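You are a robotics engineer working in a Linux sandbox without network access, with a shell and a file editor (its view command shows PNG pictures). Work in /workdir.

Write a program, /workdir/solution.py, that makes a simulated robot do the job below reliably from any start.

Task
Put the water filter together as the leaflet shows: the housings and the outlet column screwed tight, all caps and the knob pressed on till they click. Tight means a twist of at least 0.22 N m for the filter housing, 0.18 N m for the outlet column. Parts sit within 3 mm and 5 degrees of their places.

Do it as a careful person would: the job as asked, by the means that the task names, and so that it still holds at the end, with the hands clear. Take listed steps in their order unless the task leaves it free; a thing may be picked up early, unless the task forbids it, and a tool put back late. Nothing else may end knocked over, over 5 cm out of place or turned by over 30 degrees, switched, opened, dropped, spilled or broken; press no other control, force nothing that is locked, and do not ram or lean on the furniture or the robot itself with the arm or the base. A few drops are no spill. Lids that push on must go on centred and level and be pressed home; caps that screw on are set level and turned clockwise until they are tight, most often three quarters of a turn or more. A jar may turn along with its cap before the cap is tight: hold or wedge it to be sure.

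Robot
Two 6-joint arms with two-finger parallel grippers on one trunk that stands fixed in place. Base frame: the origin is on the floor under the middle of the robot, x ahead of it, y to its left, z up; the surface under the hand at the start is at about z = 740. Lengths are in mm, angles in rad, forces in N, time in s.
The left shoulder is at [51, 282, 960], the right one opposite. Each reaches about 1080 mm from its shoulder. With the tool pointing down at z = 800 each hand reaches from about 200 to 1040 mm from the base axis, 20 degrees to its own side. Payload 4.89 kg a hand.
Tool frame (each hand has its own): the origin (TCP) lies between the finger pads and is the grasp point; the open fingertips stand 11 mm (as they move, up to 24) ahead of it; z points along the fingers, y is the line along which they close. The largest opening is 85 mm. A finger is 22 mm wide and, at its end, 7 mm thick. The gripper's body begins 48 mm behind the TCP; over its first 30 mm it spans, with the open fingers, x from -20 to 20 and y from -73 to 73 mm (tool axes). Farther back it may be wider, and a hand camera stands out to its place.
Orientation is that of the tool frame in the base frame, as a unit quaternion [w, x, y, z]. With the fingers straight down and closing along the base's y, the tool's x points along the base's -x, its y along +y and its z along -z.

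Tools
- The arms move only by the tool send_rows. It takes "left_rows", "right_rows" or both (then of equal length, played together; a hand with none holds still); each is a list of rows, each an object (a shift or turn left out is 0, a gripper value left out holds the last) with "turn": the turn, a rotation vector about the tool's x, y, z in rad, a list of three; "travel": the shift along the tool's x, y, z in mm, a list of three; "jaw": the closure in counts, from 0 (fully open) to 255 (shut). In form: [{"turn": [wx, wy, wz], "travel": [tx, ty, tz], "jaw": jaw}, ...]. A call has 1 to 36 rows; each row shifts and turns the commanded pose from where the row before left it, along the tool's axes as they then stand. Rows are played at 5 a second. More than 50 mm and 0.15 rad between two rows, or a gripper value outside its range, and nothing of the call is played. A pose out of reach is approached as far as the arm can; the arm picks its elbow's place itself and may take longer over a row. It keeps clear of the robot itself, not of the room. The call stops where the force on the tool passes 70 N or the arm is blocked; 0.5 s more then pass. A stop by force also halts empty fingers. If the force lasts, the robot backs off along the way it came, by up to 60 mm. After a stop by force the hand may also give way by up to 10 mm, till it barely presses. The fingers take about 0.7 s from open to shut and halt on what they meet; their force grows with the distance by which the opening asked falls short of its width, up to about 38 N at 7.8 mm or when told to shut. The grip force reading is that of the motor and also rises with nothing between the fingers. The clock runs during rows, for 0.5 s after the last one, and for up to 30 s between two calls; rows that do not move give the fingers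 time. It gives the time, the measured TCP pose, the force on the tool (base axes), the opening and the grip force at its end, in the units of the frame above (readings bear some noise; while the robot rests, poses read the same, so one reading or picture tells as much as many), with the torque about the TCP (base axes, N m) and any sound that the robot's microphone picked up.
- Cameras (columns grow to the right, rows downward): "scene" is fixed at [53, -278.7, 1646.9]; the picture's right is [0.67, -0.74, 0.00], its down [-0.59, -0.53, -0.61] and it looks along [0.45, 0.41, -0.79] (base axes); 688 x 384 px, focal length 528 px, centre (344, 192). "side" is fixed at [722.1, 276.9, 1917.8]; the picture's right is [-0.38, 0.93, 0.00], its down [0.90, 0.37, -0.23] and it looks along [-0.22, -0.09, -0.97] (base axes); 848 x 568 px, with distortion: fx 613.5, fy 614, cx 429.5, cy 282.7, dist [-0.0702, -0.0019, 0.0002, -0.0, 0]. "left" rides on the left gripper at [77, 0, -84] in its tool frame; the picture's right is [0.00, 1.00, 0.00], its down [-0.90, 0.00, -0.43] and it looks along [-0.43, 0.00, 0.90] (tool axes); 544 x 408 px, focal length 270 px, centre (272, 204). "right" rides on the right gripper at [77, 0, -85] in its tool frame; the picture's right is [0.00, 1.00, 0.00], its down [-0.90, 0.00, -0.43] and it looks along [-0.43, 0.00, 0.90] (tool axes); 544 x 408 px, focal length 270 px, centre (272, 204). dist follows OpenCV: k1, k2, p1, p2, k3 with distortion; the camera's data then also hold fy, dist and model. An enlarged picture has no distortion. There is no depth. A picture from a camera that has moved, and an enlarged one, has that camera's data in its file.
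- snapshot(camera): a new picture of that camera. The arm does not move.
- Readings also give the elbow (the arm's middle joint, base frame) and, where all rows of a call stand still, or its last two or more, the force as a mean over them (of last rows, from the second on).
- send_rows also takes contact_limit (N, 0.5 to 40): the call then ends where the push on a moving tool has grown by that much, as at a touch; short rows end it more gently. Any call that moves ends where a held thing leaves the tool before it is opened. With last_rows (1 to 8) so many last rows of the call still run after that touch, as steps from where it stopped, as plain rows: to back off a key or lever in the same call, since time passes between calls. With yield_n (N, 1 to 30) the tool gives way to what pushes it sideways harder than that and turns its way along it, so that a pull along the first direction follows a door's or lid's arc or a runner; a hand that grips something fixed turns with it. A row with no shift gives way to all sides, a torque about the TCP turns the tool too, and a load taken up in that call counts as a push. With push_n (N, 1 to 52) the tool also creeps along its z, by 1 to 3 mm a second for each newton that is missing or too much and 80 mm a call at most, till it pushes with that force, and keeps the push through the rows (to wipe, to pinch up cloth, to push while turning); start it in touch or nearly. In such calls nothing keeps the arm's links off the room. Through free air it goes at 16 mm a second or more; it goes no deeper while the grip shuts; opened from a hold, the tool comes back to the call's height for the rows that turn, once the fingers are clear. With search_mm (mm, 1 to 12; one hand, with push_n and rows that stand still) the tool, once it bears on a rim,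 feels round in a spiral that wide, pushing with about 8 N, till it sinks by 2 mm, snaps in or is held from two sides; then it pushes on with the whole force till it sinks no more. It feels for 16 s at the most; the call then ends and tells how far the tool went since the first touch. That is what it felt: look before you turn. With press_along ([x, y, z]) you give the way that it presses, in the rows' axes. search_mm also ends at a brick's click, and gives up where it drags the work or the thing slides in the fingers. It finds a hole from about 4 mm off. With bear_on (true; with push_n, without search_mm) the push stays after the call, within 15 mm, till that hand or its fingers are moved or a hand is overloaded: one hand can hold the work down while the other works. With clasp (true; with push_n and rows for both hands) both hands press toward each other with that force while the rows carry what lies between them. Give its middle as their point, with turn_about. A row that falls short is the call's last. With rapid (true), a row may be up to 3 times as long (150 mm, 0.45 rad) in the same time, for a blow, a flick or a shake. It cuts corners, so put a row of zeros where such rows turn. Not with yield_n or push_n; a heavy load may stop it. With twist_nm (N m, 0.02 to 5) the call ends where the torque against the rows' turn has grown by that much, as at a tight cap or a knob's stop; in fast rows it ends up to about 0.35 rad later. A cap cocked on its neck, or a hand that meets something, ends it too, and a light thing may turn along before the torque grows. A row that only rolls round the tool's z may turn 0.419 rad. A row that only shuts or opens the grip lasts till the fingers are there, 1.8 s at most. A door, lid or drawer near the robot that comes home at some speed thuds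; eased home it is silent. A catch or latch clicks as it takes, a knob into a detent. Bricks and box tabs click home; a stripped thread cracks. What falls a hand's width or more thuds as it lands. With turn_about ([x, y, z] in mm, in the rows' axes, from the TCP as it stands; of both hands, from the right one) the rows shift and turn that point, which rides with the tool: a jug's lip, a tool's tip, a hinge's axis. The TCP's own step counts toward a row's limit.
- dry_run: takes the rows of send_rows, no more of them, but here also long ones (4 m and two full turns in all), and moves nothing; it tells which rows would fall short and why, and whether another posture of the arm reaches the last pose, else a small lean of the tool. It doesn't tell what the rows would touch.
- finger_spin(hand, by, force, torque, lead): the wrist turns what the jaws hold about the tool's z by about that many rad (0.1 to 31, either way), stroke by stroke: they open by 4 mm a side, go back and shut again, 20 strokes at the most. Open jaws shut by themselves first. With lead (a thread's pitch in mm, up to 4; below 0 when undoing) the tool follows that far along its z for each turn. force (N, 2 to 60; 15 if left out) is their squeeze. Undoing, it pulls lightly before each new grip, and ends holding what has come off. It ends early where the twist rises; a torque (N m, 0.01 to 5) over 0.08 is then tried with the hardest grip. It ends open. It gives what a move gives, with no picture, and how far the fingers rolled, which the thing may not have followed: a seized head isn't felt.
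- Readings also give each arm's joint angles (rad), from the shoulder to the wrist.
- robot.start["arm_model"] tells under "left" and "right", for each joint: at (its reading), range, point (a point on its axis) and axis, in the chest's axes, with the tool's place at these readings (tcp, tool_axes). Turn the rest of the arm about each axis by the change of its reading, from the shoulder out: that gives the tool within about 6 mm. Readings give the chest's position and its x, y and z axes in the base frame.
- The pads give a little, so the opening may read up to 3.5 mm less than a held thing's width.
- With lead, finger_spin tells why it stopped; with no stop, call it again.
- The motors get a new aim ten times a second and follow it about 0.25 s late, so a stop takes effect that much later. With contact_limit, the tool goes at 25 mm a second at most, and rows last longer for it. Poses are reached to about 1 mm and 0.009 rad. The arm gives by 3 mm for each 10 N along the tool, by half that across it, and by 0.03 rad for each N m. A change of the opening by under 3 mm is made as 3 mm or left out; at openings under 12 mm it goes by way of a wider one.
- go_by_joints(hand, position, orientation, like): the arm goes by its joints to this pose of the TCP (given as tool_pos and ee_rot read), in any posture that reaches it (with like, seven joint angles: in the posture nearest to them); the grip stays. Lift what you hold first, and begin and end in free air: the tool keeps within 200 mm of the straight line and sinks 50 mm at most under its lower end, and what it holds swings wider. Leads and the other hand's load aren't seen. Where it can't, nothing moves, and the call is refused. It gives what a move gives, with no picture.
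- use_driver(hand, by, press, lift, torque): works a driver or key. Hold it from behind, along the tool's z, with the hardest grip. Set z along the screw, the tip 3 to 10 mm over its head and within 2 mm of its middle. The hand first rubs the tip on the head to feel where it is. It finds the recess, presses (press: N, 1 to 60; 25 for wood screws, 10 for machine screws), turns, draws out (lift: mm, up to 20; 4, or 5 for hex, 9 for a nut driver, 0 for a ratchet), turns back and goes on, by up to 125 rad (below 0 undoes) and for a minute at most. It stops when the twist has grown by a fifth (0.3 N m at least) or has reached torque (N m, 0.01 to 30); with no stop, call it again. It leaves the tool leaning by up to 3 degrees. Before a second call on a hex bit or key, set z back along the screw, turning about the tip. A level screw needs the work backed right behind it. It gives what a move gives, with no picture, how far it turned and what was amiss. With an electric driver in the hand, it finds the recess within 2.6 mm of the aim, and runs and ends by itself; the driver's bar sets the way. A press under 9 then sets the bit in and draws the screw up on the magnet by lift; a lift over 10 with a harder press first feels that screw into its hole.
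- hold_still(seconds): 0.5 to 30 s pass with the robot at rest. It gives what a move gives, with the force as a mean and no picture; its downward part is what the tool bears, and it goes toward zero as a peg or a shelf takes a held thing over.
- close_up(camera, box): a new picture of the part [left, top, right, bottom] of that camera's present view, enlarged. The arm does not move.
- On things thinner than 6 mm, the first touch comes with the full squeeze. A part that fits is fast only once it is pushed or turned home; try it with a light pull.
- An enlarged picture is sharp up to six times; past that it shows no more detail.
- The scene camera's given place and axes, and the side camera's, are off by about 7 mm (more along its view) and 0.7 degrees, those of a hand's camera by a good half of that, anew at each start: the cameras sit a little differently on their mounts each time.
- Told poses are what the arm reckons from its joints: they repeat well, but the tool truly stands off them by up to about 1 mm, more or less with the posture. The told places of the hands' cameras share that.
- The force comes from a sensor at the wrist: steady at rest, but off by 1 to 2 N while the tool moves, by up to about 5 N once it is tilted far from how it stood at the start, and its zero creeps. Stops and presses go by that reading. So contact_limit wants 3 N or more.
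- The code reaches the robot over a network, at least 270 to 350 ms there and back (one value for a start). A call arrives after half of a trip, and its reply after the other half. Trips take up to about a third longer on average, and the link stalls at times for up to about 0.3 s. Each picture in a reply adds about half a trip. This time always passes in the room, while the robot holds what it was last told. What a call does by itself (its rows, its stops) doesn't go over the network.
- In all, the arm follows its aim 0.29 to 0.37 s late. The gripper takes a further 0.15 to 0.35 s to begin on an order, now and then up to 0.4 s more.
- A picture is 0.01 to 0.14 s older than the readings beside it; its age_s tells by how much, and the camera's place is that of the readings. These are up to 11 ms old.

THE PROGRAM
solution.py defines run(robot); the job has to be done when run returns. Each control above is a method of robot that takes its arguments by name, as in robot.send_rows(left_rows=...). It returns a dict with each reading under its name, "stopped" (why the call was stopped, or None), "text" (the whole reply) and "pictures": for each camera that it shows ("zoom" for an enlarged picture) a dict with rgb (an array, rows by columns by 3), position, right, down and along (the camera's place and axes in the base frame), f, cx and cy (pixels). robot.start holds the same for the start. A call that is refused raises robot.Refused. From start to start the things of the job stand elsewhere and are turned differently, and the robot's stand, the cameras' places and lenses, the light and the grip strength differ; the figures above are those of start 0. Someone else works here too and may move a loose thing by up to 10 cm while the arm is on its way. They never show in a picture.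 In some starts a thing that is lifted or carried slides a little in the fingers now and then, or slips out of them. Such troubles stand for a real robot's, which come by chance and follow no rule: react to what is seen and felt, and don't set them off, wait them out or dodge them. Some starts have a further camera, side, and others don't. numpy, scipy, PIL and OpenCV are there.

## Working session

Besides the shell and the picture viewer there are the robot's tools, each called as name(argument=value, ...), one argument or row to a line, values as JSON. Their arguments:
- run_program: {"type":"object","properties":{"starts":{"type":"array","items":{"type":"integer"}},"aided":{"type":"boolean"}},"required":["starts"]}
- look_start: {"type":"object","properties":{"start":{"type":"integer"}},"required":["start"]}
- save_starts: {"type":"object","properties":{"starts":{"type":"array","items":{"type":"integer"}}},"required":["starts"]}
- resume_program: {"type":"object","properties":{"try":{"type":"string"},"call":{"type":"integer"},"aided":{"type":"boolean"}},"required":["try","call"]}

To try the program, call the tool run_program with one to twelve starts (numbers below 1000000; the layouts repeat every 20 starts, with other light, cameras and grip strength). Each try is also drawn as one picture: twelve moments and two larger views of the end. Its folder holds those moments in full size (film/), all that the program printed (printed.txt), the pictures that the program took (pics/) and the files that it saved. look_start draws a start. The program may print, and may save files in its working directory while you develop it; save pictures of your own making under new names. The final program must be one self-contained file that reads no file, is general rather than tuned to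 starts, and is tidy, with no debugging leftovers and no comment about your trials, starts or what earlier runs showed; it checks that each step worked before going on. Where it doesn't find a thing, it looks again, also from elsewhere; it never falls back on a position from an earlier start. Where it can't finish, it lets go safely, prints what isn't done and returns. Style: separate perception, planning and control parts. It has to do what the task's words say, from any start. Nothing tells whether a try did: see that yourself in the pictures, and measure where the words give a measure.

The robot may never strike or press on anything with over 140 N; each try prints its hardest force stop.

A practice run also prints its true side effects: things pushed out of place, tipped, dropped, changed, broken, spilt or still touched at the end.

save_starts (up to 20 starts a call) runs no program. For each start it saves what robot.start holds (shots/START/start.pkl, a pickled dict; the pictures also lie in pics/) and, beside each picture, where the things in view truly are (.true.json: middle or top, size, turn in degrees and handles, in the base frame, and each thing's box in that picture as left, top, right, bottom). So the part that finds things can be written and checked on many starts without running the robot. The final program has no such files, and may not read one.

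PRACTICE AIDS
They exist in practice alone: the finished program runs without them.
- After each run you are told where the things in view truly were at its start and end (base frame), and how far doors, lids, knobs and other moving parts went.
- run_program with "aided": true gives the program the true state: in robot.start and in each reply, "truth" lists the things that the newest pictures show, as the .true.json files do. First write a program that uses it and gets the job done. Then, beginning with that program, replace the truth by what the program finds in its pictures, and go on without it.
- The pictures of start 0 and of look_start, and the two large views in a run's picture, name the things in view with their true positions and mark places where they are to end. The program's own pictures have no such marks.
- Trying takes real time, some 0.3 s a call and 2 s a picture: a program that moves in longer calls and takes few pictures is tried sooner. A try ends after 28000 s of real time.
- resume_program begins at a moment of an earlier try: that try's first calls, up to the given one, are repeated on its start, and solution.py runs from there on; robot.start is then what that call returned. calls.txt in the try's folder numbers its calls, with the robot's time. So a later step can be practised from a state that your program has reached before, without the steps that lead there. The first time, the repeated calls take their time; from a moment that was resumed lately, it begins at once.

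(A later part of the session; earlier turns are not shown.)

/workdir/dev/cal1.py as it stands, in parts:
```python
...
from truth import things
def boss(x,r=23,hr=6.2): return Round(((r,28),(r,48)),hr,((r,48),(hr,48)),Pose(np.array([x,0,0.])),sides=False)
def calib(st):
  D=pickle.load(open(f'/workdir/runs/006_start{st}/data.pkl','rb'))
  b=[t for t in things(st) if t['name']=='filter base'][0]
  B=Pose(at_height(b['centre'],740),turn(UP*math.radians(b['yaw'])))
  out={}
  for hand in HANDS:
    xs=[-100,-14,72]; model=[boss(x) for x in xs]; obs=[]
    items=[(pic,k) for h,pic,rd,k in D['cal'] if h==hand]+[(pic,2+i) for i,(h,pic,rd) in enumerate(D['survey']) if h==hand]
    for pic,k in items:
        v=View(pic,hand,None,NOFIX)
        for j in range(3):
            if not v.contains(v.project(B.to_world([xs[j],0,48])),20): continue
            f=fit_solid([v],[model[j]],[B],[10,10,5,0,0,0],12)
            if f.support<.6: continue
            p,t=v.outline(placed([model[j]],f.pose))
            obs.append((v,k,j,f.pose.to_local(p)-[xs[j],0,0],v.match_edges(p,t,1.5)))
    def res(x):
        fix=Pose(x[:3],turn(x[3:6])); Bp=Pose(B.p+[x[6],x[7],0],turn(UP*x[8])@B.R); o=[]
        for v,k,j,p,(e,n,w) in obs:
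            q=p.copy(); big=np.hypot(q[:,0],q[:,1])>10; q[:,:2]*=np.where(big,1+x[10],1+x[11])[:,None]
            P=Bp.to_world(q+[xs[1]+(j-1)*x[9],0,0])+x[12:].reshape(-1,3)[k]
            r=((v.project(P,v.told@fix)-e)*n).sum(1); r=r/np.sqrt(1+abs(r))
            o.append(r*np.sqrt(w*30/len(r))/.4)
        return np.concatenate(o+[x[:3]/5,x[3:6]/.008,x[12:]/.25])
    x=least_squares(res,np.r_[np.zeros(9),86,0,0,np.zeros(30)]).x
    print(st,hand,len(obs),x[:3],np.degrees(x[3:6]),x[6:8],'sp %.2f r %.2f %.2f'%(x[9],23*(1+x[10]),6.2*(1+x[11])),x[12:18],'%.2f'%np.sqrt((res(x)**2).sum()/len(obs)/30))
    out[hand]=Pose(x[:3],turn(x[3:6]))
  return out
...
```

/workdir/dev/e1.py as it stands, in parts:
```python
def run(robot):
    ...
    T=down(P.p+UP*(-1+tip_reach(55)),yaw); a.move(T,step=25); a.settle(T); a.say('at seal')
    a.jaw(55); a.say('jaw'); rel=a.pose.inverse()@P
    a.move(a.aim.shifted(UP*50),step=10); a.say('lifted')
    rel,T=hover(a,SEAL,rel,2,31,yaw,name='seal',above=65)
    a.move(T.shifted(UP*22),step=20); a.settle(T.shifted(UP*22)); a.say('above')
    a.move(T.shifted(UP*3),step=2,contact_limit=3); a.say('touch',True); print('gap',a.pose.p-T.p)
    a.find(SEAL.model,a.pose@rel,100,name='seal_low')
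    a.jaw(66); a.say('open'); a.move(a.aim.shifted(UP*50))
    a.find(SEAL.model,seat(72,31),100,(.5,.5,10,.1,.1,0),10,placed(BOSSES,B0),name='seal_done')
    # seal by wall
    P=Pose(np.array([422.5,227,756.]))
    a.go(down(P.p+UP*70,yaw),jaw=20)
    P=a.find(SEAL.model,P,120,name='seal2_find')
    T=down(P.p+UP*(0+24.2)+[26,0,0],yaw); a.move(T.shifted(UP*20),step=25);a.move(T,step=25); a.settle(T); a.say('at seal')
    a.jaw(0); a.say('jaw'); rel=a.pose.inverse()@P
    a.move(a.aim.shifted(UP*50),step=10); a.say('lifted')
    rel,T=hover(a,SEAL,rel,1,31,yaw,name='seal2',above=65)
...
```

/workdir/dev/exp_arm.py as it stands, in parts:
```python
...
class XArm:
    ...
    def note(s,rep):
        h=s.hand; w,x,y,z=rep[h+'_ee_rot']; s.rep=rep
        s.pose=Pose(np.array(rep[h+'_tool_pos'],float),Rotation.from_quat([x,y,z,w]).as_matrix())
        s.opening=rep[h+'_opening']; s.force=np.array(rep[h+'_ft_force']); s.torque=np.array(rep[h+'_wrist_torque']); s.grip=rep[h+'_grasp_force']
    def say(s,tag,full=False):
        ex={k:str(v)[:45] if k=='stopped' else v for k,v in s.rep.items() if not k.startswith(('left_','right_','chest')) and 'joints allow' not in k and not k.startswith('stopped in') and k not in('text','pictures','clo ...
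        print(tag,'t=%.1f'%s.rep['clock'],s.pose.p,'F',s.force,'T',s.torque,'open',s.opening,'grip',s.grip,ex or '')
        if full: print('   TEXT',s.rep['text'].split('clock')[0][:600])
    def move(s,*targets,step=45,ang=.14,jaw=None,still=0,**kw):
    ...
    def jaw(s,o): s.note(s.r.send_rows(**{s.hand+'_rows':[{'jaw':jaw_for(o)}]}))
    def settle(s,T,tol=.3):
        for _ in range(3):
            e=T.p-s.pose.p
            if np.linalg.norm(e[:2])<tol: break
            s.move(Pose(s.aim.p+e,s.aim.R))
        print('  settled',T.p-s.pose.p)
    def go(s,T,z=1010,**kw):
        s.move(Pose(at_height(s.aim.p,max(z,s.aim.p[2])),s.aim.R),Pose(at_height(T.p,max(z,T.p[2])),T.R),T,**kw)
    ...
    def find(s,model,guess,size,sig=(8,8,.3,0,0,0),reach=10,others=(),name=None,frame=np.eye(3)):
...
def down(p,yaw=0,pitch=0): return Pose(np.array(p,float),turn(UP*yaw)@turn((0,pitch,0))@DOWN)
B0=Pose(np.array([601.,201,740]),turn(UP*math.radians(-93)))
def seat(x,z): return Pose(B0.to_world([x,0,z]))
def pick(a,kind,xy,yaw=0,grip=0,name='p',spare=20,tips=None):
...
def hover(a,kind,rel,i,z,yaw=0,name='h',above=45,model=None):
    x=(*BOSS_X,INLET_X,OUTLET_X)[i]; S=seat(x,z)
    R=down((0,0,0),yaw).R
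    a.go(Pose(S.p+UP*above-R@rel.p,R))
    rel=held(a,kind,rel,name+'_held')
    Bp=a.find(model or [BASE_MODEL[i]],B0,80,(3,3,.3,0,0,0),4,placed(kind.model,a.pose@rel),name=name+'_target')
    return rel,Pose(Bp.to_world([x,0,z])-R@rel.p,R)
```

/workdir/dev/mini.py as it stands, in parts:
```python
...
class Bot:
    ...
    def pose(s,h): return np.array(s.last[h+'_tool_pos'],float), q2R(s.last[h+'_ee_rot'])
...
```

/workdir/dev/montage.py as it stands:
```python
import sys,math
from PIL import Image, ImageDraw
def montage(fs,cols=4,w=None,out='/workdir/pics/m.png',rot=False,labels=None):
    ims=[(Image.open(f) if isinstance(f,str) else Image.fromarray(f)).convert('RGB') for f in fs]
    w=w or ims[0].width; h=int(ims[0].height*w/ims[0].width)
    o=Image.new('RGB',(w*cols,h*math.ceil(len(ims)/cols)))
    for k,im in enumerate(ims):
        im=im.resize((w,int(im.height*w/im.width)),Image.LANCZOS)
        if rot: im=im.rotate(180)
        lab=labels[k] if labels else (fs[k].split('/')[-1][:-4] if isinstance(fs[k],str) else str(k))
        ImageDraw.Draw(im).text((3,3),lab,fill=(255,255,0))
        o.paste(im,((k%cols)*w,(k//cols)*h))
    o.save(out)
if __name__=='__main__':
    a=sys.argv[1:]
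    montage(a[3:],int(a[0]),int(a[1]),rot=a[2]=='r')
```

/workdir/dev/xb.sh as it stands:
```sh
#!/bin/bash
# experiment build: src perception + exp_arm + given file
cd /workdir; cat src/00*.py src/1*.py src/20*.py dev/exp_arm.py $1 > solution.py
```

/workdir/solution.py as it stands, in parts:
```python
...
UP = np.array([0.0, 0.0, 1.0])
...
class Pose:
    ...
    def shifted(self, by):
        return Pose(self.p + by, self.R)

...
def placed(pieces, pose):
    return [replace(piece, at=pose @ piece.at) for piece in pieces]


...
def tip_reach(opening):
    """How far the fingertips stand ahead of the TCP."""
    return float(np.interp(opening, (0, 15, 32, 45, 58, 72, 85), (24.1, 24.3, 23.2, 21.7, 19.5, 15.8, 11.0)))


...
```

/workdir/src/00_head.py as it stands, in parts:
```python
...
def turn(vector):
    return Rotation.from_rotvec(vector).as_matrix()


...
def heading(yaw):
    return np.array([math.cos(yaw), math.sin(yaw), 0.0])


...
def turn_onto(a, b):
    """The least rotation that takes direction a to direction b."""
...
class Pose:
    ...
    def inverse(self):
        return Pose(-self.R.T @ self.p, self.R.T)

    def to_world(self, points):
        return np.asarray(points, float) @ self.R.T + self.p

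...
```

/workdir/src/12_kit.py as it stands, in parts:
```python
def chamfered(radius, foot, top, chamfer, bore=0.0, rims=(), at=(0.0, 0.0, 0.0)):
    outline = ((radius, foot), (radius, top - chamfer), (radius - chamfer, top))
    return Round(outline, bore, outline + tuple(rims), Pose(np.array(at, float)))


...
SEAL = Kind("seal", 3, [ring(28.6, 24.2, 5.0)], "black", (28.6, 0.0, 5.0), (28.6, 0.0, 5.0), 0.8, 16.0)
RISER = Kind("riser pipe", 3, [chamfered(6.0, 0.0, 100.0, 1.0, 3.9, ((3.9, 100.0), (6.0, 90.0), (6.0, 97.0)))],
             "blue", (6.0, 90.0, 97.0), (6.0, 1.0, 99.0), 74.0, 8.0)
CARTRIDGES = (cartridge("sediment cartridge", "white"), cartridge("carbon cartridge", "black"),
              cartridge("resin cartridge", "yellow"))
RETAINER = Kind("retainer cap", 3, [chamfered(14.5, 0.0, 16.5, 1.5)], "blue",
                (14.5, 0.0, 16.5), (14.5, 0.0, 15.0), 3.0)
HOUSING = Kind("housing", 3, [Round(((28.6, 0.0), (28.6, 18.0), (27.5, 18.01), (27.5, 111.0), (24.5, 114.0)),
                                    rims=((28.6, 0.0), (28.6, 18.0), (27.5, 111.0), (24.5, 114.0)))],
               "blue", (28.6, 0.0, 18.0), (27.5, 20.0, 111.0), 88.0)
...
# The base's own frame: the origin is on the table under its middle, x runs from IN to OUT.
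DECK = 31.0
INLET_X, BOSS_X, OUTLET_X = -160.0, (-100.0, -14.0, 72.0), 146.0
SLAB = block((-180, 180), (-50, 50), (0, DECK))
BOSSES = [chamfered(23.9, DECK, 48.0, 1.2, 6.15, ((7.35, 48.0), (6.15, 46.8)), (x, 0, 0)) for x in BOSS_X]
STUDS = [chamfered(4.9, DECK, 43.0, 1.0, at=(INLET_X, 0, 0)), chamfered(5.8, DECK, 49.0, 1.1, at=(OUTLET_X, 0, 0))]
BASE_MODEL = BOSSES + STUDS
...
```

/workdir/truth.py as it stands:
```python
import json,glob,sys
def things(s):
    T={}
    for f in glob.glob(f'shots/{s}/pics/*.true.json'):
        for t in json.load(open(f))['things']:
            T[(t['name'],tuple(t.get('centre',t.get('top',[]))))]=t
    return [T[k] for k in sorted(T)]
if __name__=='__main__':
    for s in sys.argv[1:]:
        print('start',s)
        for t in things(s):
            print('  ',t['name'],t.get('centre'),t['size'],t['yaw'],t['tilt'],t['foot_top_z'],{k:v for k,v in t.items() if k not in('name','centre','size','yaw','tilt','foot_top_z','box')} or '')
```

```bash
cd /workdir/runs/010_start0; head -48 printed.txt | grep -v settled| cut -c1-200; python ../../dev/montage.py 3 544 n sealA_held.png sealA_done.png sealB_done.png riser2_held.png riser2_done.png cart0_done.png; tail -3 calls.txt
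```

```text
  fit None [421.99 139.58 755.45] d [-0.01  0.58 -0.55] axis [-0.   0.  57.3] sup 0.95 419
  fit sealA_held [598.85 130.34 835.66] d [ 0.66  0.87 -0.09] axis [ 1.51  1.09 57.27] sup 0.85 364
  fit sealA_target [600.99 200.51 739.35] d [-0.01 -0.49 -0.65] axis [-0.  -0.  57.3] sup 0.65 489
above t=116.8 [623.1 127.5 816. ] F [ 0.4  0.  -0.1] T [0.01 0.07 0.  ] open 6.2 grip 36.8 
open t=118.4 [623.1 127.5 815.9] F [ 0.3  0.  -0.6] T [0.01 0.05 0.  ] open 14.0 grip 0.0 
  fit sealA_done [599.71 132.7  767.45] d [ 2.48  3.61 -3.55] axis [ 0.23  2.44 57.25] sup 0.26 308
  fit None [423.04 315.09 755.5 ] d [ 0.04  0.09 -0.5 ] axis [-0.   0.  57.3] sup 0.96 414
  fit sealB_held [607.3  302.86 836.53] d [0.56 1.76 0.43] axis [ 2.56  1.24 57.23] sup 0.87 362
  fit sealB_target [599.43 200.52 739.45] d [-1.57 -0.48 -0.55] axis [-0.   0.  57.3] sup 0.61 486
above t=142.1 [630.2 298.1 814.8] F [0.6 0.  0.1] T [0.   0.08 0.01] open 6.2 grip 37.4 
open t=143.7 [630.2 298.2 814.9] F [0.3 0.2 0.2] T [-0.03  0.05  0.01] open 14.0 grip 0.0 
  fit sealB_done [606.41 302.25 768.79] d [ 0.18  1.39 -2.21] axis [ 1.54  2.94 57.2 ] sup 0.57 301
  fit riser0_find [579.55 -18.39 748.11] d [-0.45  0.61  0.11] axis [ 0.   0.  57.3] sup 0.77 152
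gripped t=158.2 [579.8 -19.2 846.4] F [0. 0. 0.] T [0.   0.02 0.01] open 12.1 grip 38.0 
lifted t=159.8 [579.2 -18.7 906.6] F [ 0.4  0.3 -0.5] T [-0.06  0.07 -0.01] open 12.1 grip 37.6 
  fit riser0_held [607.11 301.23 827.86] d [-0.03 -0.27  0.25] axis [-0.71 -0.09 57.3 ] sup 0.79 133
  fit riser0_target [599.85 200.83 739.95] d [-1.15 -0.17 -0.05] axis [ 0.  -0.  57.3] sup 0.54 537
above t=167.3 [605.8 300.3 890.7] F [0.4 0.2 0.6] T [0.   0.06 0.02] open 12.1 grip 37.9 
touch t=169.1 [605.4 300.3 885.5] F [-0.6  0.6  0.4] T [-0.13  0.05  0.01] open 12.1 grip 37.3 {'stopped': 'stopped in row 4 (left hand): the force on th'}
gap [-0.36  0.14 15.51]
push8 t=171.3 [605.6 300.  874.3] F [-1.2 -0.1  0. ] T [-0.01  0.16  0.02] open 12.1 grip 37.9 
gap [-0.16 -0.16  4.31]
push20 t=173.5 [606.9 299.8 872.1] F [-2.9  0.3 18.7] T [-0.01  0.27  0.01] open 12.1 grip 37.4 
gap [ 1.14 -0.36  2.11]
open t=175.5 [606.7 300.  871.2] F [-0.5  0.3  0.5] T [-0.04 -0.07  0.03] open 28.5 grip 0.0 
  fit riser0_done [605.35 300.55 773.02] d [-0.89 -0.32  1.02] axis [-0.1   0.05 57.3 ] sup 0.83 144
  fit riser1_find [623.95 -24.11 748.1 ] d [-1.05  0.89  0.1 ] axis [ 0.   0.  57.3] sup 0.78 156
gripped t=188.9 [624.  -22.9 846.2] F [-0.1 -0.2  0. ] T [-0.07  0.    0.  ] open 12.1 grip 37.0 
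lifted t=190.5 [623.7 -23.1 906.2] F [-0.1  0.3 -0.6] T [-0.03  0.    0.01] open 12.1 grip 37.6 
  fit riser1_held [600.75 216.6  819.97] d [0.4  0.91 1.07] axis [-0.83  0.34 57.29] sup 0.81 125
  fit riser1_target [600.74 200.93 739.94] d [-0.26 -0.07 -0.06] axis [-0.   0.  57.3] sup 0.56 540
above t=201.1 [600.4 214.2 889.5] F [ 0.3  0.1 -0.5] T [-0.01  0.07  0.  ] open 12.1 grip 38.0 
touch t=203.6 [599.9 214.5 872.1] F [0.2 0.1 1.3] T [0.   0.03 0.01] open 12.1 grip 37.4 {'stopped': 'stopped in row 8 (left hand): the force on th'}
gap [-0.83 -0.31  3.13]
push15 t=205.8 [600.8 214.3 872. ] F [-1.6  0.9 16.5] T [0.02 0.23 0.  ] open 12.1 grip 38.0 
gap [ 0.07 -0.51  3.03]
open t=208.0 [600.9 214.3 872.1] F [0.2 0.3 0.3] T [-0.04  0.06  0.  ] open 28.5 grip 0.1 
  fit riser1_done [601.17 214.43 772.84] d [-0.57 -0.55  0.84] axis [ 0.14  0.07 57.3 ] sup 0.76 144
  fit riser2_find [668.6  -29.59 747.94] d [-0.4   0.41 -0.06] axis [ 0.   0.  57.3] sup 0.78 156
171 276.7 s send_rows
172 278.1 s send_rows
173 278.5 s close_up
```

View /workdir/pics/m.png

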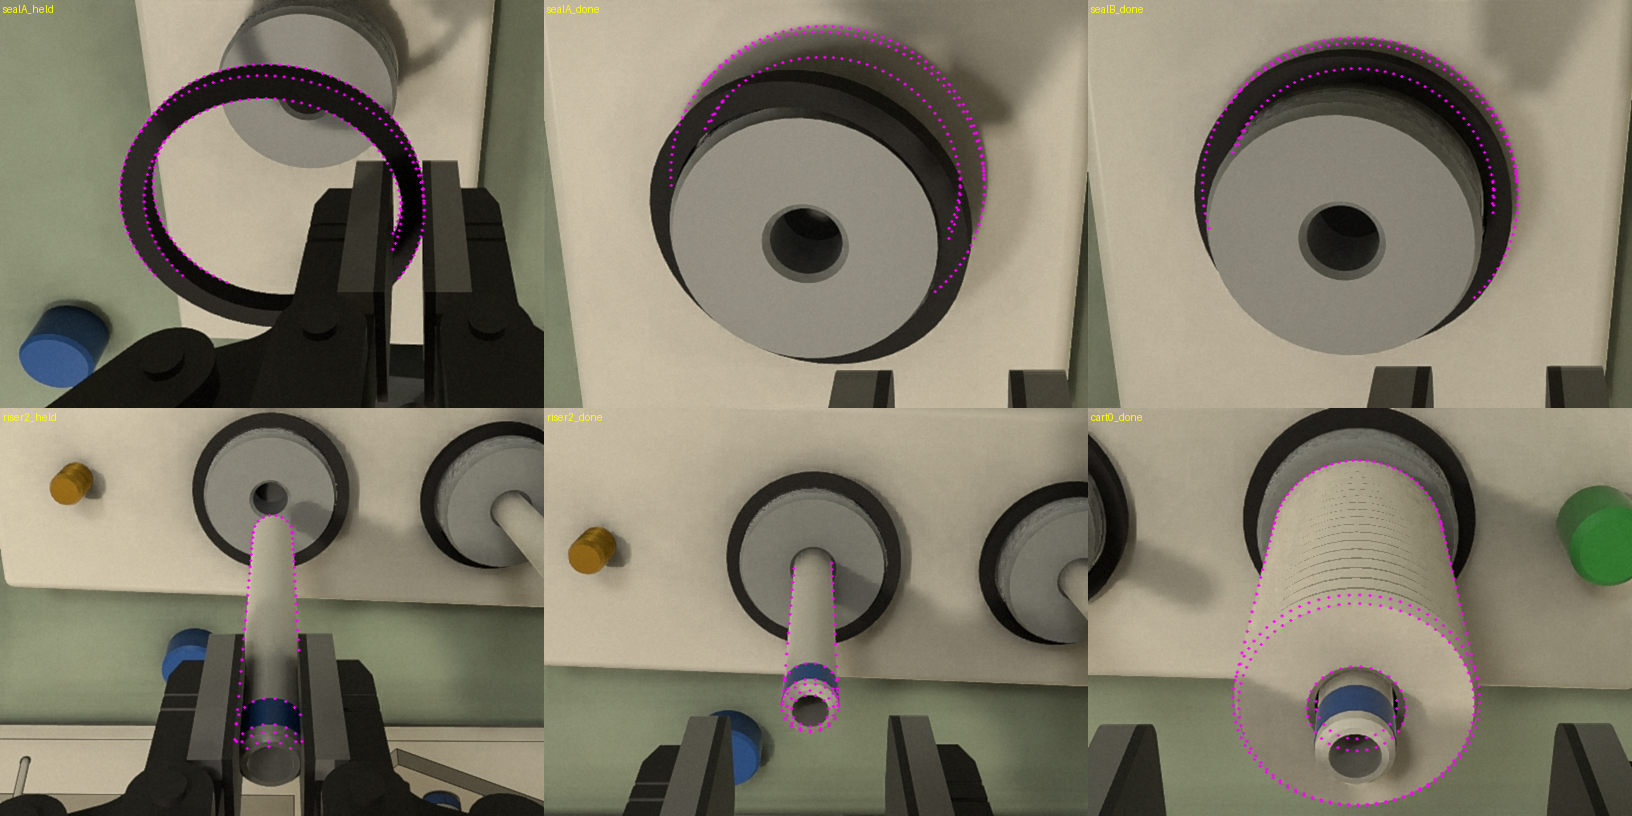

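```bash
cd /workdir
sed -i 's/^DECK = 31.0/DECK = 32.0/; s/chamfered(23.9, DECK, 48.0, 1.2, 6.15, ((7.35, 48.0), (6.15, 46.8))/chamfered(23.9, DECK, 49.0, 1.2, 6.15, ((7.35, 49.0), (6.15, 47.8))/; s/chamfered(4.9, DECK, 43.0/chamfered(4.9, DECK, 44.0/; s/chamfered(5.8, DECK, 49.0/chamfered(5.8, DECK, 50.0/' src/12_kit.py
sed -i 's/Round(((r,28),(r,48)),hr,((r,48),(hr,48))/Round(((r,28),(r,49)),hr,((r,49),(hr,49))/; s/\[xs\[j\],0,48\]/[xs[j],0,49]/' dev/cal1.py; time python dev/cal1.py | head -4
cat > dev/e3.py <<'EOF'
def push_in(a,kind,xy,i,z,name,start,yaw=0,yaw2=0,forces=(15,),above=45,model=None,lift=130,tips=None,release=True):
    rel=pick(a,kind,xy,yaw,name=name,tips=tips); a.move(a.aim.shifted(UP*lift))
    x=(*BOSS_X,INLET_X,OUTLET_X)[i]
    rel,T=hover(a,kind,rel,i,z,yaw2,name=name,above=above,model=model)
    a.move(T.shifted(UP*start),step=20); a.settle(T.shifted(UP*start)); a.say('above')
    a.move(T.shifted(-UP*6),step=3,contact_limit=4); a.say('touch'); print('gap',a.pose.p-T.p)
    for f in forces:
        a.move(still=6,push_n=f); a.say('push%d'%f); print('gap',a.pose.p-T.p)
    if not release: return T
    a.jaw(kind.width+16); a.say('open'); a.move(a.aim.shifted(UP*50))
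    a.find(kind.model,seat(x,z),max(70,kind.height*1.5),(.5,.5,8,.01,.01,0),8,placed(BOSSES+[SLAB],B0),name=name+'_done')
def run(robot):
    a=XArm(robot,'left')
    S=seat(72,37)
    for yaw in (-math.pi/2,):
        a.go(down(S.p+UP*80,yaw),jaw=50.5); T=down(S.p+UP*tip_reach(50.5),yaw); a.move(T.shifted(UP*16),step=20); a.settle(T.shifted(UP*16))
        a.move(T.shifted(-UP*3),step=3,contact_limit=6); a.say('sealpress'); print('gap',a.pose.p-T.p)
        a.move(a.aim.shifted(UP*70)); a.find(SEAL.model,seat(72,32),100,(.5,.5,10,.02,.02,0),10,placed(BOSSES,B0),name='seal_done')
    top=lambda i:placed(RISER.model,Pose(np.array([BOSS_X[i],0,34.])))
    push_in(a,CARTRIDGES[1],(377,402),1,49,'cart1',90,forces=(),above=125,model=top(1))
    push_in(a,CARTRIDGES[2],(655,647),2,49,'cart2',90,yaw=-.6,forces=(),above=125,model=top(2))
    tip=lambda i:[chamfered(6.0,124,134,1.0,3.9,((3.9,134.0),(6.0,131.0)),(BOSS_X[i],0,0))]
    for i,xy in enumerate([(485,-5),(695,92),(487,-102)]):
        push_in(a,RETAINER,xy,i,121,'ret%d'%i,17,yaw=-1.5 if i==1 else 0,forces=(8,15,30),above=55,model=tip(i))
EOF
dev/xb.sh dev/e3.py
```

```text
0 left 23 [ 1.87 -0.4  -0.7 ] [ 0.54 -0.48  0.21] [ 0.04 -0.49] sp 85.84 r 22.73 6.06 [-0.03  0.23  0.09 -0.09  0.34 -0.32] 1.28
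0 right 15 [-1.23  0.55  7.72] [-0.31 -0.13  0.06] [-0.18 -0.01] sp 85.94 r 22.65 6.07 [ 0.04 -0.15 -0.   -0.14 -0.02 -0.13] 1.05
1 left 20 [ 1.58  0.29 -2.58] [-0.3  -0.13  0.2 ] [-0.8   0.38] sp 85.70 r 22.92 6.06 [-0.17 -0.14 -0.2   0.54  0.9   0.74] 1.25
1 right 14 [-1.84  3.66 -4.46] [ 0.41  0.2  -0.16] [-0.12 -1.47] sp 85.58 r 23.42 6.31 [ 0.13 -0.06  0.42  0.31 -0.15 -0.03] 1.56
real	0m21.974s
user	0m31.564s
sys	0m1.082s
```

resume_program(
  try="010_start0",
  call=173,
  aided=true,
)

```text
start 0: the program ran to its end; ended at 476 s after 112 calls; force stops 1, the hardest at 73 N; side effects: none; picture: runs/011_start0/film.png
truly, at the start (base frame, mm): filter base middle [601.0, 201.0, 764.0], turned -93.0 degrees; housing seal middle [423.0, 315.0, 758.0], turned -91.0 degrees; riser pipe middle [580.0, -19.0, 798.0], turned -97.0 degrees; sediment cartridge middle [500.0, 402.0, 776.0], turned -151.0 degrees; housing seal middle [422.0, 227.0, 758.0], turned -91.0 degrees; riser pipe middle [625.0, -25.0, 798.0], turned -97.0 degrees; carbon cartridge middle [377.0, 402.0, 776.0], turned -26.0 degrees; housing seal middle [421.0, 139.0, 758.0], turned -91.0 degrees; riser pipe middle [669.0, -30.0, 798.0], turned -97.0 degrees; resin cartridge middle [655.0, 647.0, 776.0], turned 54.0 degrees; outlet washer middle [421.0, 72.0, 758.0], turned -91.0 degrees; filter spout middle [836.0, -128.0, 760.0], turned 60.0 degrees; retainer cap middle [695.0, 91.0, 748.0], turned -136.0 degrees; filter housing middle [408.0, 516.0, 769.0], turned -53.0 degrees; retainer cap middle [484.0, -5.0, 748.0], turned 131.0 degrees; filter housing middle [563.0, 621.0, 769.0], turned -74.0 degrees
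truly, at the end (base frame, mm): filter base middle [600.0, 203.0, 764.0], turned -93.0 degrees; housing seal middle [605.0, 303.0, 774.0], turned -98.0 degrees; riser pipe middle [605.0, 303.0, 824.0], turned -98.0 degrees; sediment cartridge middle [605.0, 302.0, 825.0], turned -151.0 degrees; housing seal middle [602.0, 216.0, 774.0], turned -93.0 degrees; riser pipe middle [601.0, 217.0, 824.0], turned -101.0 degrees; carbon cartridge middle [601.0, 216.0, 825.0], turned -26.0 degrees; housing seal middle [597.0, 131.0, 781.0], turned -91.0 degrees; riser pipe middle [597.0, 131.0, 824.0], turned -93.0 degrees; resin cartridge middle [655.0, 647.0, 776.0], turned 54.0 degrees; outlet washer middle [421.0, 72.0, 758.0], turned -91.0 degrees; filter spout middle [836.0, -128.0, 760.0], turned 60.0 degrees; retainer cap middle [601.0, 217.0, 870.0], turned -50.0 degrees; filter housing middle [408.0, 516.0, 769.0], turned -53.0 degrees; retainer cap middle [605.0, 303.0, 870.0], turned 131.0 degrees; filter housing middle [563.0, 621.0, 769.0], turned -74.0 degrees
73 N'}
gap [-0.43 -0.06  1.13]
push8 t=430.3 [599.9 216.4 888.3] F [ 0.2 -0.5  6.9] T [ 0.07  0.02 -0.01] open 28.9 grip 37.9 {'stops so far': '7, the hardest at 73 N'}
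gap [-0.13  0.14  0.73]
push15 t=432.4 [599.7 216.4 888.2] F [ 0.3 -0.8 15.3] T [ 0.12  0.05 -0.02] open 28.9 grip 37.9 {'stops so far': '7, the hardest at 73 N'}
gap [-0.33  0.14  0.63]
push30 t=434.7 [600.2 216.5 884.6] F [-1.8  0.5 27.3] T [ 0.12  0.07 -0.02] open 28.9 grip 37.5 {'heard': 'snap', 'stops so far': '7, the hardest at 73 N'}
gap [ 0.17  0.24 -2.97]
open t=436.7 [601.  217.2 883.9] F [-0.2 -0.6 -0.2] T [ 0.11  0.   -0.01] open 44.9 grip 0.1 {'stops so far': '7, the hardest at 73 N'}
  fit ret1_done [600.52 217.09 861.35] d [-1.21  2.11  0.35] axis [ 0.06  0.04 57.3 ] sup 0.86 360
  fit ret2_find [ 487.08 -101.74  740.22] d [0.08 0.26 0.22] axis [-0.   0.  57.3] sup 0.76 322
  settled [ 0.48 -0.54  0.71]
gripped t=450.6 [ 486.6 -101.2  766. ] F [-0.2 -0.2 -0.8] T [ 0.03  0.   -0.01] open 28.9 grip 38.0 {'stops so far': '7, the hardest at 73 N'}
lifted t=452.2 [ 486.9 -101.7  826.1] F [-0.3 -0.5 -1.1] T [ 0.09 -0.03 -0.03] open 28.9 grip 37.8 {'stops so far': '7, the hardest at 73 N'}
  fit ret2_held [596.26 130.72 903.7 ] d [-0.17  1.16 -0.32] axis [-0.38  0.31 57.3 ] sup 0.88 360
  fit ret2_target [600.4  203.35 740.13] d [-0.6   2.35  0.13] axis [ 0.   0.  57.3] sup 0.77 152
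  settled [ 0.11 -0.37 -0.48]
above t=462.7 [596.  131.2 904.7] F [ 0.3 -0.3 -0.9] T [ 0.06  0.05 -0.04] open 28.5 grip 38.0 {'stops so far': '7, the hardest at 73 N'}
touch t=465.1 [595.9 130.6 888.3] F [-0.1 -0.1  1.4] T [0.06 0.02 0.  ] open 28.5 grip 37.1 {'stopped': 'stopped in row 8 (left hand): the force on th', 'stops so far': '7, the hardest at 73 N'}
gap [-0.21 -0.23  1.08]
push8 t=467.4 [596.4 130.4 887.9] F [-0.3  0.1  8.5] T [0.04 0.08 0.  ] open 28.5 grip 37.6 {'stops so far': '7, the hardest at 73 N'}
gap [ 0.29 -0.43  0.68]
push15 t=469.6 [596.8 129.8 887.5] F [ 0.  -0.9 14.7] T [ 0.14  0.08 -0.01] open 28.5 grip 38.3 {'stops so far': '7, the hardest at 73 N'}
gap [ 0.69 -1.03  0.28]
push30 t=471.8 [597.1 129.7 886.3] F [-0.7  0.2 29.9] T [0.12 0.04 0.  ] open 28.5 grip 37.7 {'heard': 'snap', 'stops so far': '7, the hardest at 73 N'}
gap [ 0.99 -1.13 -0.92]
open t=473.9 [597.3 129.7 885.6] F [ 0.2 -0.3 -0.5] T [ 0.05  0.05 -0.01] open 45.2 grip 0.0 {'stops so far': '7, the hardest at 73 N'}
  fit ret2_done [596.77 131.16 861.45] d [-0.46  2.06  0.45] axis [-0.12  0.12 57.3 ] sup 0.84 359
```

```bash
cd /workdir; sed -i "s/ and 'joints allow' not in k/ and 'joints allow' not in k and k!='stops so far'/" dev/exp_arm.py; cd runs/011_start0; head -48 printed.txt | grep -v settled| sed "s/'stops so far[^}]*//" | cut -c1-180; python ../../dev/montage.py 3 544 n seal_done.png cart1_held.png cart2_find.png ret0_target.png ret0_done.png ret2_done.png; tail -1 calls.txt
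```

```text
sealpress t=290.4 [600.  128.7 825.7] F [-0.7 -0.1  5.7] T [0.03 0.   0.01] open 50.7 grip 0.0 {'stopped': 'stopped in row 3 (left hand): the force on th', }
gap [ 2.77 -0.4  27.93]
  fit seal_done [597.96 129.34 776.72] d [0.73 0.24 4.72] axis [-4.94 -1.86 57.06] sup 0.49 346
  fit cart1_find [377.64 402.35 739.61] d [ 0.64  0.35 -0.39] axis [-0.   0.  57.3] sup 0.69 408
gripped t=302.2 [377.4 402.5 806.2] F [ 0.3 -0.1  0.3] T [0.01 0.05 0.  ] open 40.2 grip 37.3 {}
lifted t=303.8 [377.4 402.6 866.1] F [ 0.1  0.2 -1.7] T [-0.02  0.03  0.  ] open 40.2 grip 37.4 {}
  fit cart1_held [601.74 216.04 913.68] d [0.3  0.59 0.67] axis [-0.46  0.16 57.3 ] sup 0.61 345
  fit cart1_target [600.64 200.67 740.43] d [-0.36 -0.33  0.43] axis [ 0.   0.  57.3] sup 0.76 158
above t=314.4 [601.6 214.2 945.7] F [ 0.3  0.3 -1.2] T [-0.03  0.07  0.  ] open 40.2 grip 37.2 {}
touch t=321.8 [602.3 213.6 855.3] F [-0.2 -0.1  1.3] T [0.07 0.   0.  ] open 40.2 grip 36.9 {'stopped': 'stopped in row 33 (left hand): the force on t', }
gap [ 1.21 -0.61 -0.05]
open t=323.4 [602.2 213.6 855.3] F [-0.3  0.2  0.6] T [-0.02  0.    0.01] open 56.2 grip 0.1 {}
  fit cart1_done [602.93 214.34 789.  ] d [ 1.2  -0.64 -0.  ] axis [-0.21  0.07 57.3 ] sup 0.65 435
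  fit cart2_find [655.63 647.44 739.83] d [ 0.63  0.44 -0.17] axis [-0.   0.  57.3] sup 0.66 383
gripped t=340.0 [656.7 632.4 844.2] F [0.  0.  0.1] T [-0.01  0.02  0.01] open 0.0 grip 27.0 {'the left forearm leant on something, up to 5 N': '', }
lifted t=341.5 [656.7 631.9 904.3] F [ 0.5  0.  -0.9] T [-0.01  0.09  0.  ] open 0.0 grip 26.5 {'the left forearm leant on something, up to 11 N': '', }
  fit cart2_held [602.39 129.07 914.65] d [5.84 0.52 1.1 ] axis [-1.24  2.34 57.24] sup 0.03 364
  fit cart2_target [601.4  200.38 740.15] d [ 0.4  -0.62  0.15] axis [ 0.   0.  57.3] sup 0.75 134
above t=353.3 [600.9 115.8 982.2] F [ 0.3  0.8 -0.3] T [-0.1   0.06 -0.01] open 0.0 grip 26.7 {}
touch t=360.9 [601.3 115.4 892.2] F [ 0.3 -0.2  0.8] T [0.05 0.07 0.01] open 0.0 grip 26.5 {'stopped': 'stopped in row 33 (left hand): the force on t', }
gap [ 0.12 -0.79 -0.2 ]
open t=362.9 [601.2 115.6 891.9] F [ 0.  -1.  -0.3] T [0.14 0.01 0.01] open 55.8 grip 0.1 {}
  fit cart2_done [596.18 127.61 777.52] d [ -1.06  -1.49 -11.48] axis [-1.63 -0.75 57.27] sup 0.12 349
  fit ret0_find [484.18  -4.68 740.28] d [-0.82  0.32  0.28] axis [-0.  -0.  57.3] sup 0.82 319
gripped t=376.1 [484.8  -4.6 766.3] F [-0.1 -0.1 -0.3] T [0.01 0.   0.  ] open 28.9 grip 38.0 {}
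lifted t=377.7 [484.2  -4.6 826.9] F [-0.5 -1.  -1.1] T [ 0.16 -0.04  0.  ] open 28.9 grip 37.5 {}
  fit ret0_held [606.77 302.35 915.59] d [-0.47  0.63  0.02] axis [ 0.09  0.13 57.3 ] sup 0.88 368
  fit ret0_target [599.49 203.06 740.14] d [-1.51  2.06  0.14] axis [ 0.  -0.  57.3] sup 0.79 192
above t=386.5 [606.  302.2 904.4] F [ 0.2 -0.2 -0.1] T [0.03 0.04 0.  ] open 28.9 grip 38.0 {}
touch t=389.0 [606.4 302.1 888.8] F [ 0.1 -0.7  0.9] T [0.13 0.07 0.02] open 28.9 grip 37.9 {'stopped': 'stopped in row 8 (left hand): the force on th', }
gap [ 0.59 -0.22  1.65]
push8 t=391.1 [606.9 302.1 888.4] F [-0.4 -0.4  8.1] T [0.07 0.05 0.  ] open 28.9 grip 37.5 {}
gap [ 1.09 -0.22  1.25]
push15 t=393.3 [607.  302.1 887.2] F [-1.2 -0.4 14. ] T [0.1  0.09 0.  ] open 28.9 grip 38.4 {'heard': 'snap', }
gap [ 1.19 -0.22  0.05]
push30 t=395.5 [607.5 301.9 884.6] F [-1.3  0.4 26.7] T [0.02 0.18 0.  ] open 28.9 grip 37.5 {}
gap [ 1.69 -0.42 -2.55]
open t=397.9 [606.8 302.1 884.7] F [-0.2  0.1 -0.6] T [-0.01 -0.02  0.  ] open 44.9 grip 0.1 {}
  fit ret0_done [605.18 302.52 861.36] d [-1.05  1.65  0.36] axis [-0.02 -0.09 57.3 ] sup 0.89 360
  fit ret1_find [694.98  91.23 739.95] d [-0.02 -0.77 -0.05] axis [-0.  -0.  57.3] sup 0.85 321
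285 475.7 s close_up
```

View /workdir/pics/m.png

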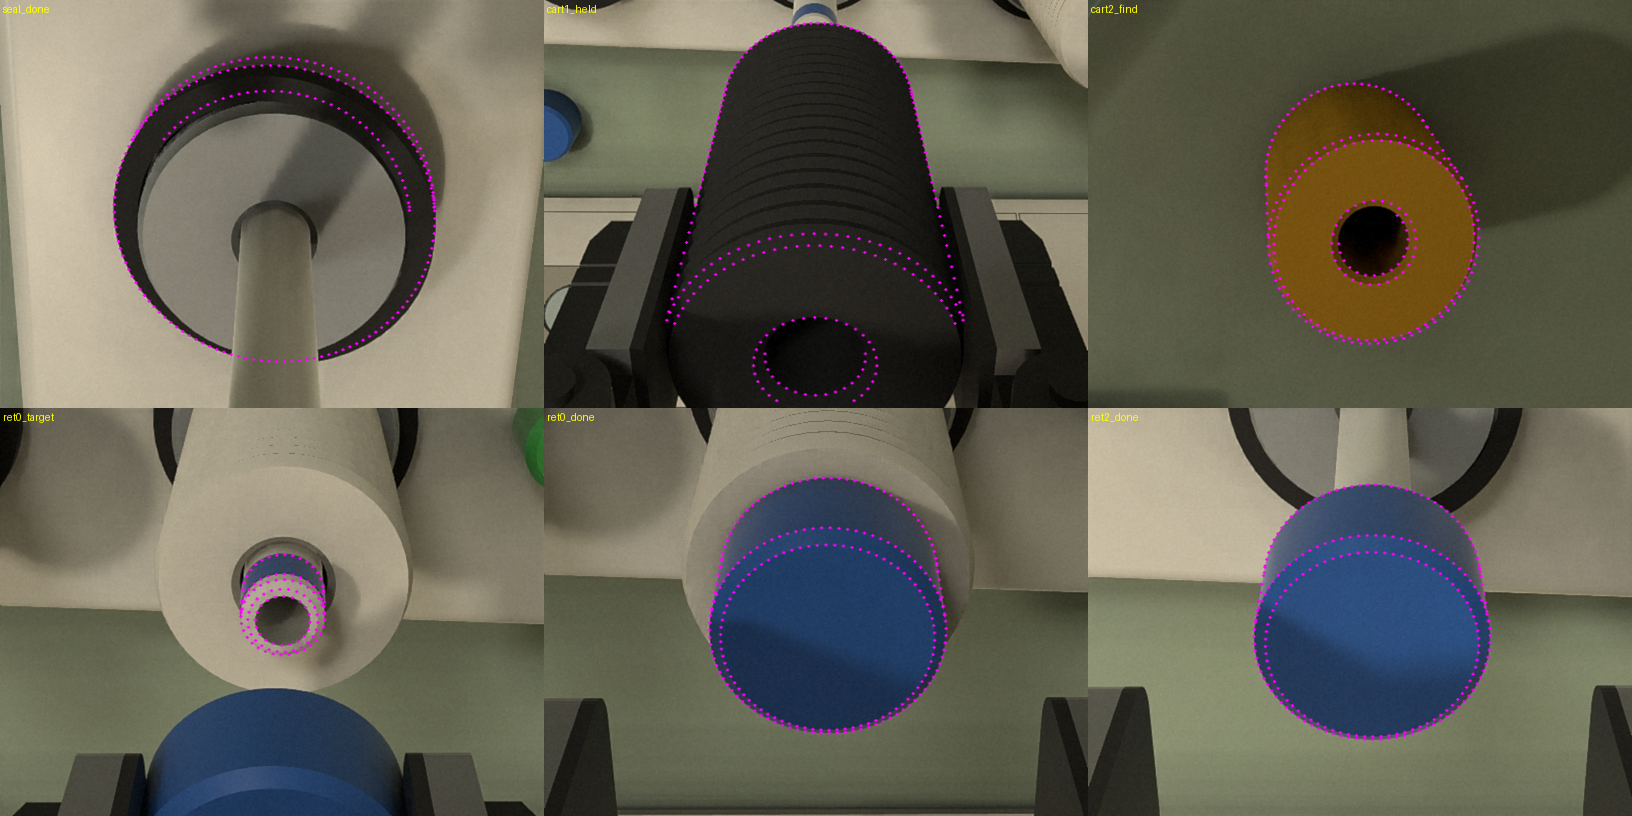

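```bash
cd /workdir
cat > dev/e4.py <<'EOF'
def spin(a,**kw):
    z=a.pose.p[2]; a.note(a.r.finger_spin(hand=a.hand,**kw)); a.aim=a.pose; a.say('spin %s dz %.1f'%(kw,a.pose.p[2]-z))
def run(robot):
    a=XArm(robot,'left'); B0.p[:]=[600.3,203,740]
    ax=heading(math.radians(-53)); P=Pose(np.array([408,516,768.6])-57*ax,turn_onto(UP,ax))
    a.go(down((408,516,880),math.radians(37)),jaw=85)
    P=a.find(HOUSING.model,P,200,(6,6,.3,0,0,.1),10,name='h_find'); ax=P.axis
    th=math.radians(45); z=-(ax*math.sin(th)+UP*math.cos(th)); x=-ax*math.cos(th)+UP*math.sin(th)
    T=Pose(P.to_world([0,0,88]),np.stack([x,np.cross(z,x),z],1))
    a.move(Pose(T.p-z*70+UP*60,T.R),Pose(T.p-z*70,T.R)); a.move(T,step=20); a.settle(T); a.jaw(0); a.say('gripped')
    rel=a.pose.inverse()@P
    a.move(a.aim.shifted(UP*120),step=20); a.say('lifted')
    Q=Pose(np.array([430,420,740.]),turn(np.cross(ax,UP)*math.pi/2)@P.R)
    T=Q@rel.inverse(); a.move(T.shifted(UP*70),ang=.1); a.say('upright')
    H=a.find(HOUSING.model,a.pose@rel,200,(2,.5,2,.01,.05,.01),4,name='h_held',frame=a.pose.R)
    a.move(T.shifted(UP*8),step=20); a.move(T.shifted(-UP*4),step=2,contact_limit=4); a.say('touch'); print('gap',a.pose.p-T.p)
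    a.jaw(80); a.move(Pose(a.aim.p-a.aim.axis*80,a.aim.R))
    rel=pick(a,HOUSING,Q.p,name='h2',spare=24); a.move(a.aim.shifted(UP*130))
    cap=lambda i:placed(RETAINER.model,Pose(np.array([BOSS_X[i],0,121.4])))
    rel,T=hover(a,HOUSING,rel,0,37,0,name='h2',above=150,model=cap(0))
    a.move(T.shifted(UP*105),step=20); a.settle(T.shifted(UP*105)); a.say('above')
    a.move(T.shifted(-UP*3),step=4,contact_limit=4); a.say('touch'); print('gap',a.pose.p-T.p)
    a.move(still=5,push_n=6); a.say('push'); print('gap',a.pose.p-T.p)
    a.find(HOUSING.model,a.pose@rel,160,(.5,.5,3,.01,.01,0),4,name='h_on')
    for k in range(5):
        spin(a,by=3,force=25,torque=.3,lead=3); print('gap',a.pose.p-T.p)
        a.find(HOUSING.model,seat(-100,37),160,(.7,.7,8,.01,.01,0),8,name='h_spin%d'%k)
EOF
dev/xb.sh dev/e4.py
```

```text
(no output)
```

resume_program(
  try="011_start0",
  call=285,
  aided=true,
)

```text
start 0: the program ran to its end; ended at 572 s after 42 calls; force stops 1, the hardest at 73 N; side effects: none; picture: runs/012_start0/film.png
truly, at the start (base frame, mm): filter base middle [601.0, 201.0, 764.0], turned -93.0 degrees; housing seal middle [423.0, 315.0, 758.0], turned -91.0 degrees; riser pipe middle [580.0, -19.0, 798.0], turned -97.0 degrees; sediment cartridge middle [500.0, 402.0, 776.0], turned -151.0 degrees; housing seal middle [422.0, 227.0, 758.0], turned -91.0 degrees; riser pipe middle [625.0, -25.0, 798.0], turned -97.0 degrees; carbon cartridge middle [377.0, 402.0, 776.0], turned -26.0 degrees; housing seal middle [421.0, 139.0, 758.0], turned -91.0 degrees; riser pipe middle [669.0, -30.0, 798.0], turned -97.0 degrees; resin cartridge middle [655.0, 647.0, 776.0], turned 54.0 degrees; outlet washer middle [421.0,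 72.0, 758.0], turned -91.0 degrees; filter spout middle [836.0, -128.0, 760.0], turned 60.0 degrees; retainer cap middle [695.0, 91.0, 748.0], turned -136.0 degrees; filter housing middle [408.0, 516.0, 769.0], turned -53.0 degrees; retainer cap middle [484.0, -5.0, 748.0], turned 131.0 degrees; filter housing middle [563.0, 621.0, 769.0], turned -74.0 degrees
truly, at the end (base frame, mm): filter base middle [600.0, 203.0, 764.0], turned -93.0 degrees; housing seal middle [605.0, 303.0, 774.0], turned -98.0 degrees; riser pipe middle [605.0, 303.0, 824.0], turned 136.0 degrees; sediment cartridge middle [605.0, 303.0, 825.0], turned -151.0 degrees; housing seal middle [602.0, 216.0, 774.0], turned -93.0 degrees; riser pipe middle [601.0, 217.0, 824.0], turned -101.0 degrees; carbon cartridge middle [601.0, 216.0, 825.0], turned -26.0 degrees; housing seal middle [597.0, 131.0, 781.0], turned -91.0 degrees; riser pipe middle [597.0, 131.0, 824.0], turned -96.0 degrees; resin cartridge middle [655.0, 647.0, 776.0], turned 54.0 degrees; outlet washer middle [421.0, 72.0, 758.0], turned -91.0 degrees; filter spout middle [836.0, -128.0, 760.0], turned 60.0 degrees; retainer cap middle [601.0, 217.0, 870.0], turned -50.0 degrees; filter housing middle [424.0, 519.0, 769.0], turned -175.0 degrees; retainer cap middle [605.0, 303.0, 870.0], turned 5.0 degrees; filter housing middle [563.0, 621.0, 769.0], turned -74.0 degrees
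03] open 56.6 grip 37.0 
  fit h2_held [603.72 302.47 926.87] d [-1.63  0.06  0.2 ] axis [ 0.09  0.24 57.3 ] sup 0.13 296
  fit h2_target [600.3 203.  740. ] d [0. 0. 0.] axis [ 0.   0.  57.3] sup 0.00 0
  settled [0.7  0.58 0.03]
above t=529.0 [606.  301.3 989.1] F [-0.4 -0.2 -0.3] T [ 0.04 -0.05  0.  ] open 0.0 grip 29.3 
touch t=534.8 [606.6 301.6 901.7] F [-0.3 -0.1  1.5] T [ 0.03 -0.02 -0.01] open 0.0 grip 28.1 {'stopped': 'stopped in row 25 (left hand): the force on t'}
gap [-0.1  -0.28 17.57]
push t=536.8 [606.8 301.6 901.4] F [-0.6 -0.4  6.2] T [ 0.06  0.02 -0.02] open 0.0 grip 28.1 
gap [ 0.1  -0.28 17.27]
  fit h_on [603.04 303.53 784.3 ] d [-2.6   1.16 -9.97] axis [ 2.29 -0.01 57.25] sup 0.30 276
spin {'by': 3, 'force': 25, 'torque': 0.3, 'lead': 3} dz 1.6 t=558.2 [605.5 301.2 903. ] F [ 0.2 -0.5  0. ] T [ 0.04  0.08 -0.03] open 0.0 grip 30.5 {'stopped': 'the grip shut on nothing', 'fingers rolled': 2.618, 'strokes': 2}
gap [-1.2  -0.68 18.87]
  fit h_spin0 [605.36 303.02 771.78] d [-0.17  0.16 -5.22] axis [ 0.29 -0.95 57.29] sup 0.32 317
spin {'by': 3, 'force': 25, 'torque': 0.3, 'lead': 3} dz 0.0 t=561.4 [605.5 301.3 903. ] F [-0.1 -0.4  0. ] T [ 0.04  0.01 -0.02] open 0.0 grip 30.2 {'stopped': 'the jaws are shut, and hold nothing', 'fingers rolled': 0.0, 'strokes': 0}
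gap [-1.2  -0.58 18.87]
  fit h_spin1 [605.38 303.   771.58] d [-0.15  0.14 -5.42] axis [ 0.3  -0.98 57.29] sup 0.32 316
spin {'by': 3, 'force': 25, 'torque': 0.3, 'lead': 3} dz -0.1 t=564.5 [605.5 301.3 902.9] F [ 0.1 -0.1 -0.6] T [ 0.04  0.03 -0.03] open 0.0 grip 29.9 {'stopped': 'the jaws are shut, and hold nothing', 'fingers rolled': 0.0, 'strokes': 0}
gap [-1.2  -0.58 18.77]
  fit h_spin2 [605.34 303.03 772.37] d [-0.19  0.17 -4.63] axis [ 0.34 -0.99 57.29] sup 0.29 313
spin {'by': 3, 'force': 25, 'torque': 0.3, 'lead': 3} dz -0.1 t=567.7 [605.5 301.3 902.8] F [-0.2  0.2 -0.6] T [-0.01 -0.01 -0.02] open 0.0 grip 30.1 {'stopped': 'the jaws are shut, and hold nothing', 'fingers rolled': 0.0, 'strokes': 0}
gap [-1.2  -0.58 18.67]
  fit h_spin3 [605.32 303.04 772.34] d [-0.22  0.17 -4.66] axis [ 0.4  -0.91 57.29] sup 0.28 314
spin {'by': 3, 'force': 25, 'torque': 0.3, 'lead': 3} dz 0.1 t=570.9 [605.5 301.3 902.9] F [ 0.2 -0.2 -0.9] T [ 0.05  0.04 -0.03] open 0.0 grip 30.5 {'stopped': 'the jaws are shut, and hold nothing', 'fingers rolled': 0.0, 'strokes': 0}
gap [-1.2  -0.58 18.77]
  fit h_spin4 [605.32 303.05 772.35] d [-0.22  0.19 -4.65] axis [ 0.39 -0.91 57.29] sup 0.29 314
```

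```bash
cd /workdir/runs/012_start0; head -14 printed.txt | grep -v settled| cut -c1-220; python ../../dev/montage.py 3 544 n h_find.png h_held.png h2_find.png; cat calls.txt | sed -n 286,312p | tr '\n' ';'
```

```text
  fit h_find [373.76 561.81 768.58] d [ 0.06  0.29 -0.02] axis [ 34.51 -45.74  -0.  ] sup 0.79 300
gripped t=490.3 [426.3 491.  769.3] F [ 0.7 -1.  -0.8] T [0.18 0.17 0.  ] open 56.9 grip 37.6 
lifted t=492.5 [426.1 490.9 888.4] F [ 0.7 -0.5 -2.7] T [0.18 0.18 0.  ] open 56.9 grip 37.2 
upright t=496.6 [429.2 420.7 898. ] F [ 0.   0.6 -0.7] T [-0.03  0.04 -0.04] open 56.9 grip 37.4 
  fit h_held [429.38 421.53 810.31] d [-1.18  0.66  0.48] axis [-0.23 -0.46 57.3 ] sup 0.81 182
touch t=501.3 [430.2 420.7 828.4] F [0.9 0.7 2. ] T [ 0.05  0.08 -0.04] open 56.9 grip 37.4 {'stopped': 'stopped in row 6 (left hand): the force on th'}
gap [1.19 0.55 0.22]
  fit h2_find [430.74 421.13 740.57] d [0.74 1.13 0.57] axis [ 0.  -0.  57.3] sup 0.54 335
gripped t=516.7 [430.7 420.2 847.9] F [ 0.1 -0.8 -0.2] T [0.11 0.03 0.  ] open 56.6 grip 37.5 
lifted t=518.3 [430.9 420.5 908.5] F [ 0.2 -0.7 -1.7] T [ 0.11  0.04 -0.03] open 56.6 grip 37.0 
  fit h2_held [603.72 302.47 926.87] d [-1.63  0.06  0.2 ] axis [ 0.09  0.24 57.3 ] sup 0.13 296
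  fit h2_target [600.3 203.  740. ] d [0. 0. 0.] axis [ 0.   0.  57.3] sup 0.00 0
286 480.2 s send_rows;287 480.6 s close_up;288 484.9 s send_rows;289 486.7 s send_rows;290 487.9 s send_rows;291 490.3 s send_rows;292 492.5 s send_rows;293 496.6 s send_rows;294 497.0 s close_up;295 499.1 s send_rows;296 501.3 s send_rows;297 503.1 s send_rows;298 504.5 s send_rows;299 508.5 s send_rows;300 509.0 s close_up;301 510.9 s send_rows;302 512.0 s send_rows;303 513.2 s send_rows;304 514.3 s send_rows;305 516.7 s send_rows;306 518.3 s send_rows;307 520.1 s send_rows;308 522.5 s send_rows;309 522.9 s close_up;310 523.5 s close_up;311 525.3 s send_rows;312 526.5 s send_rows;
```

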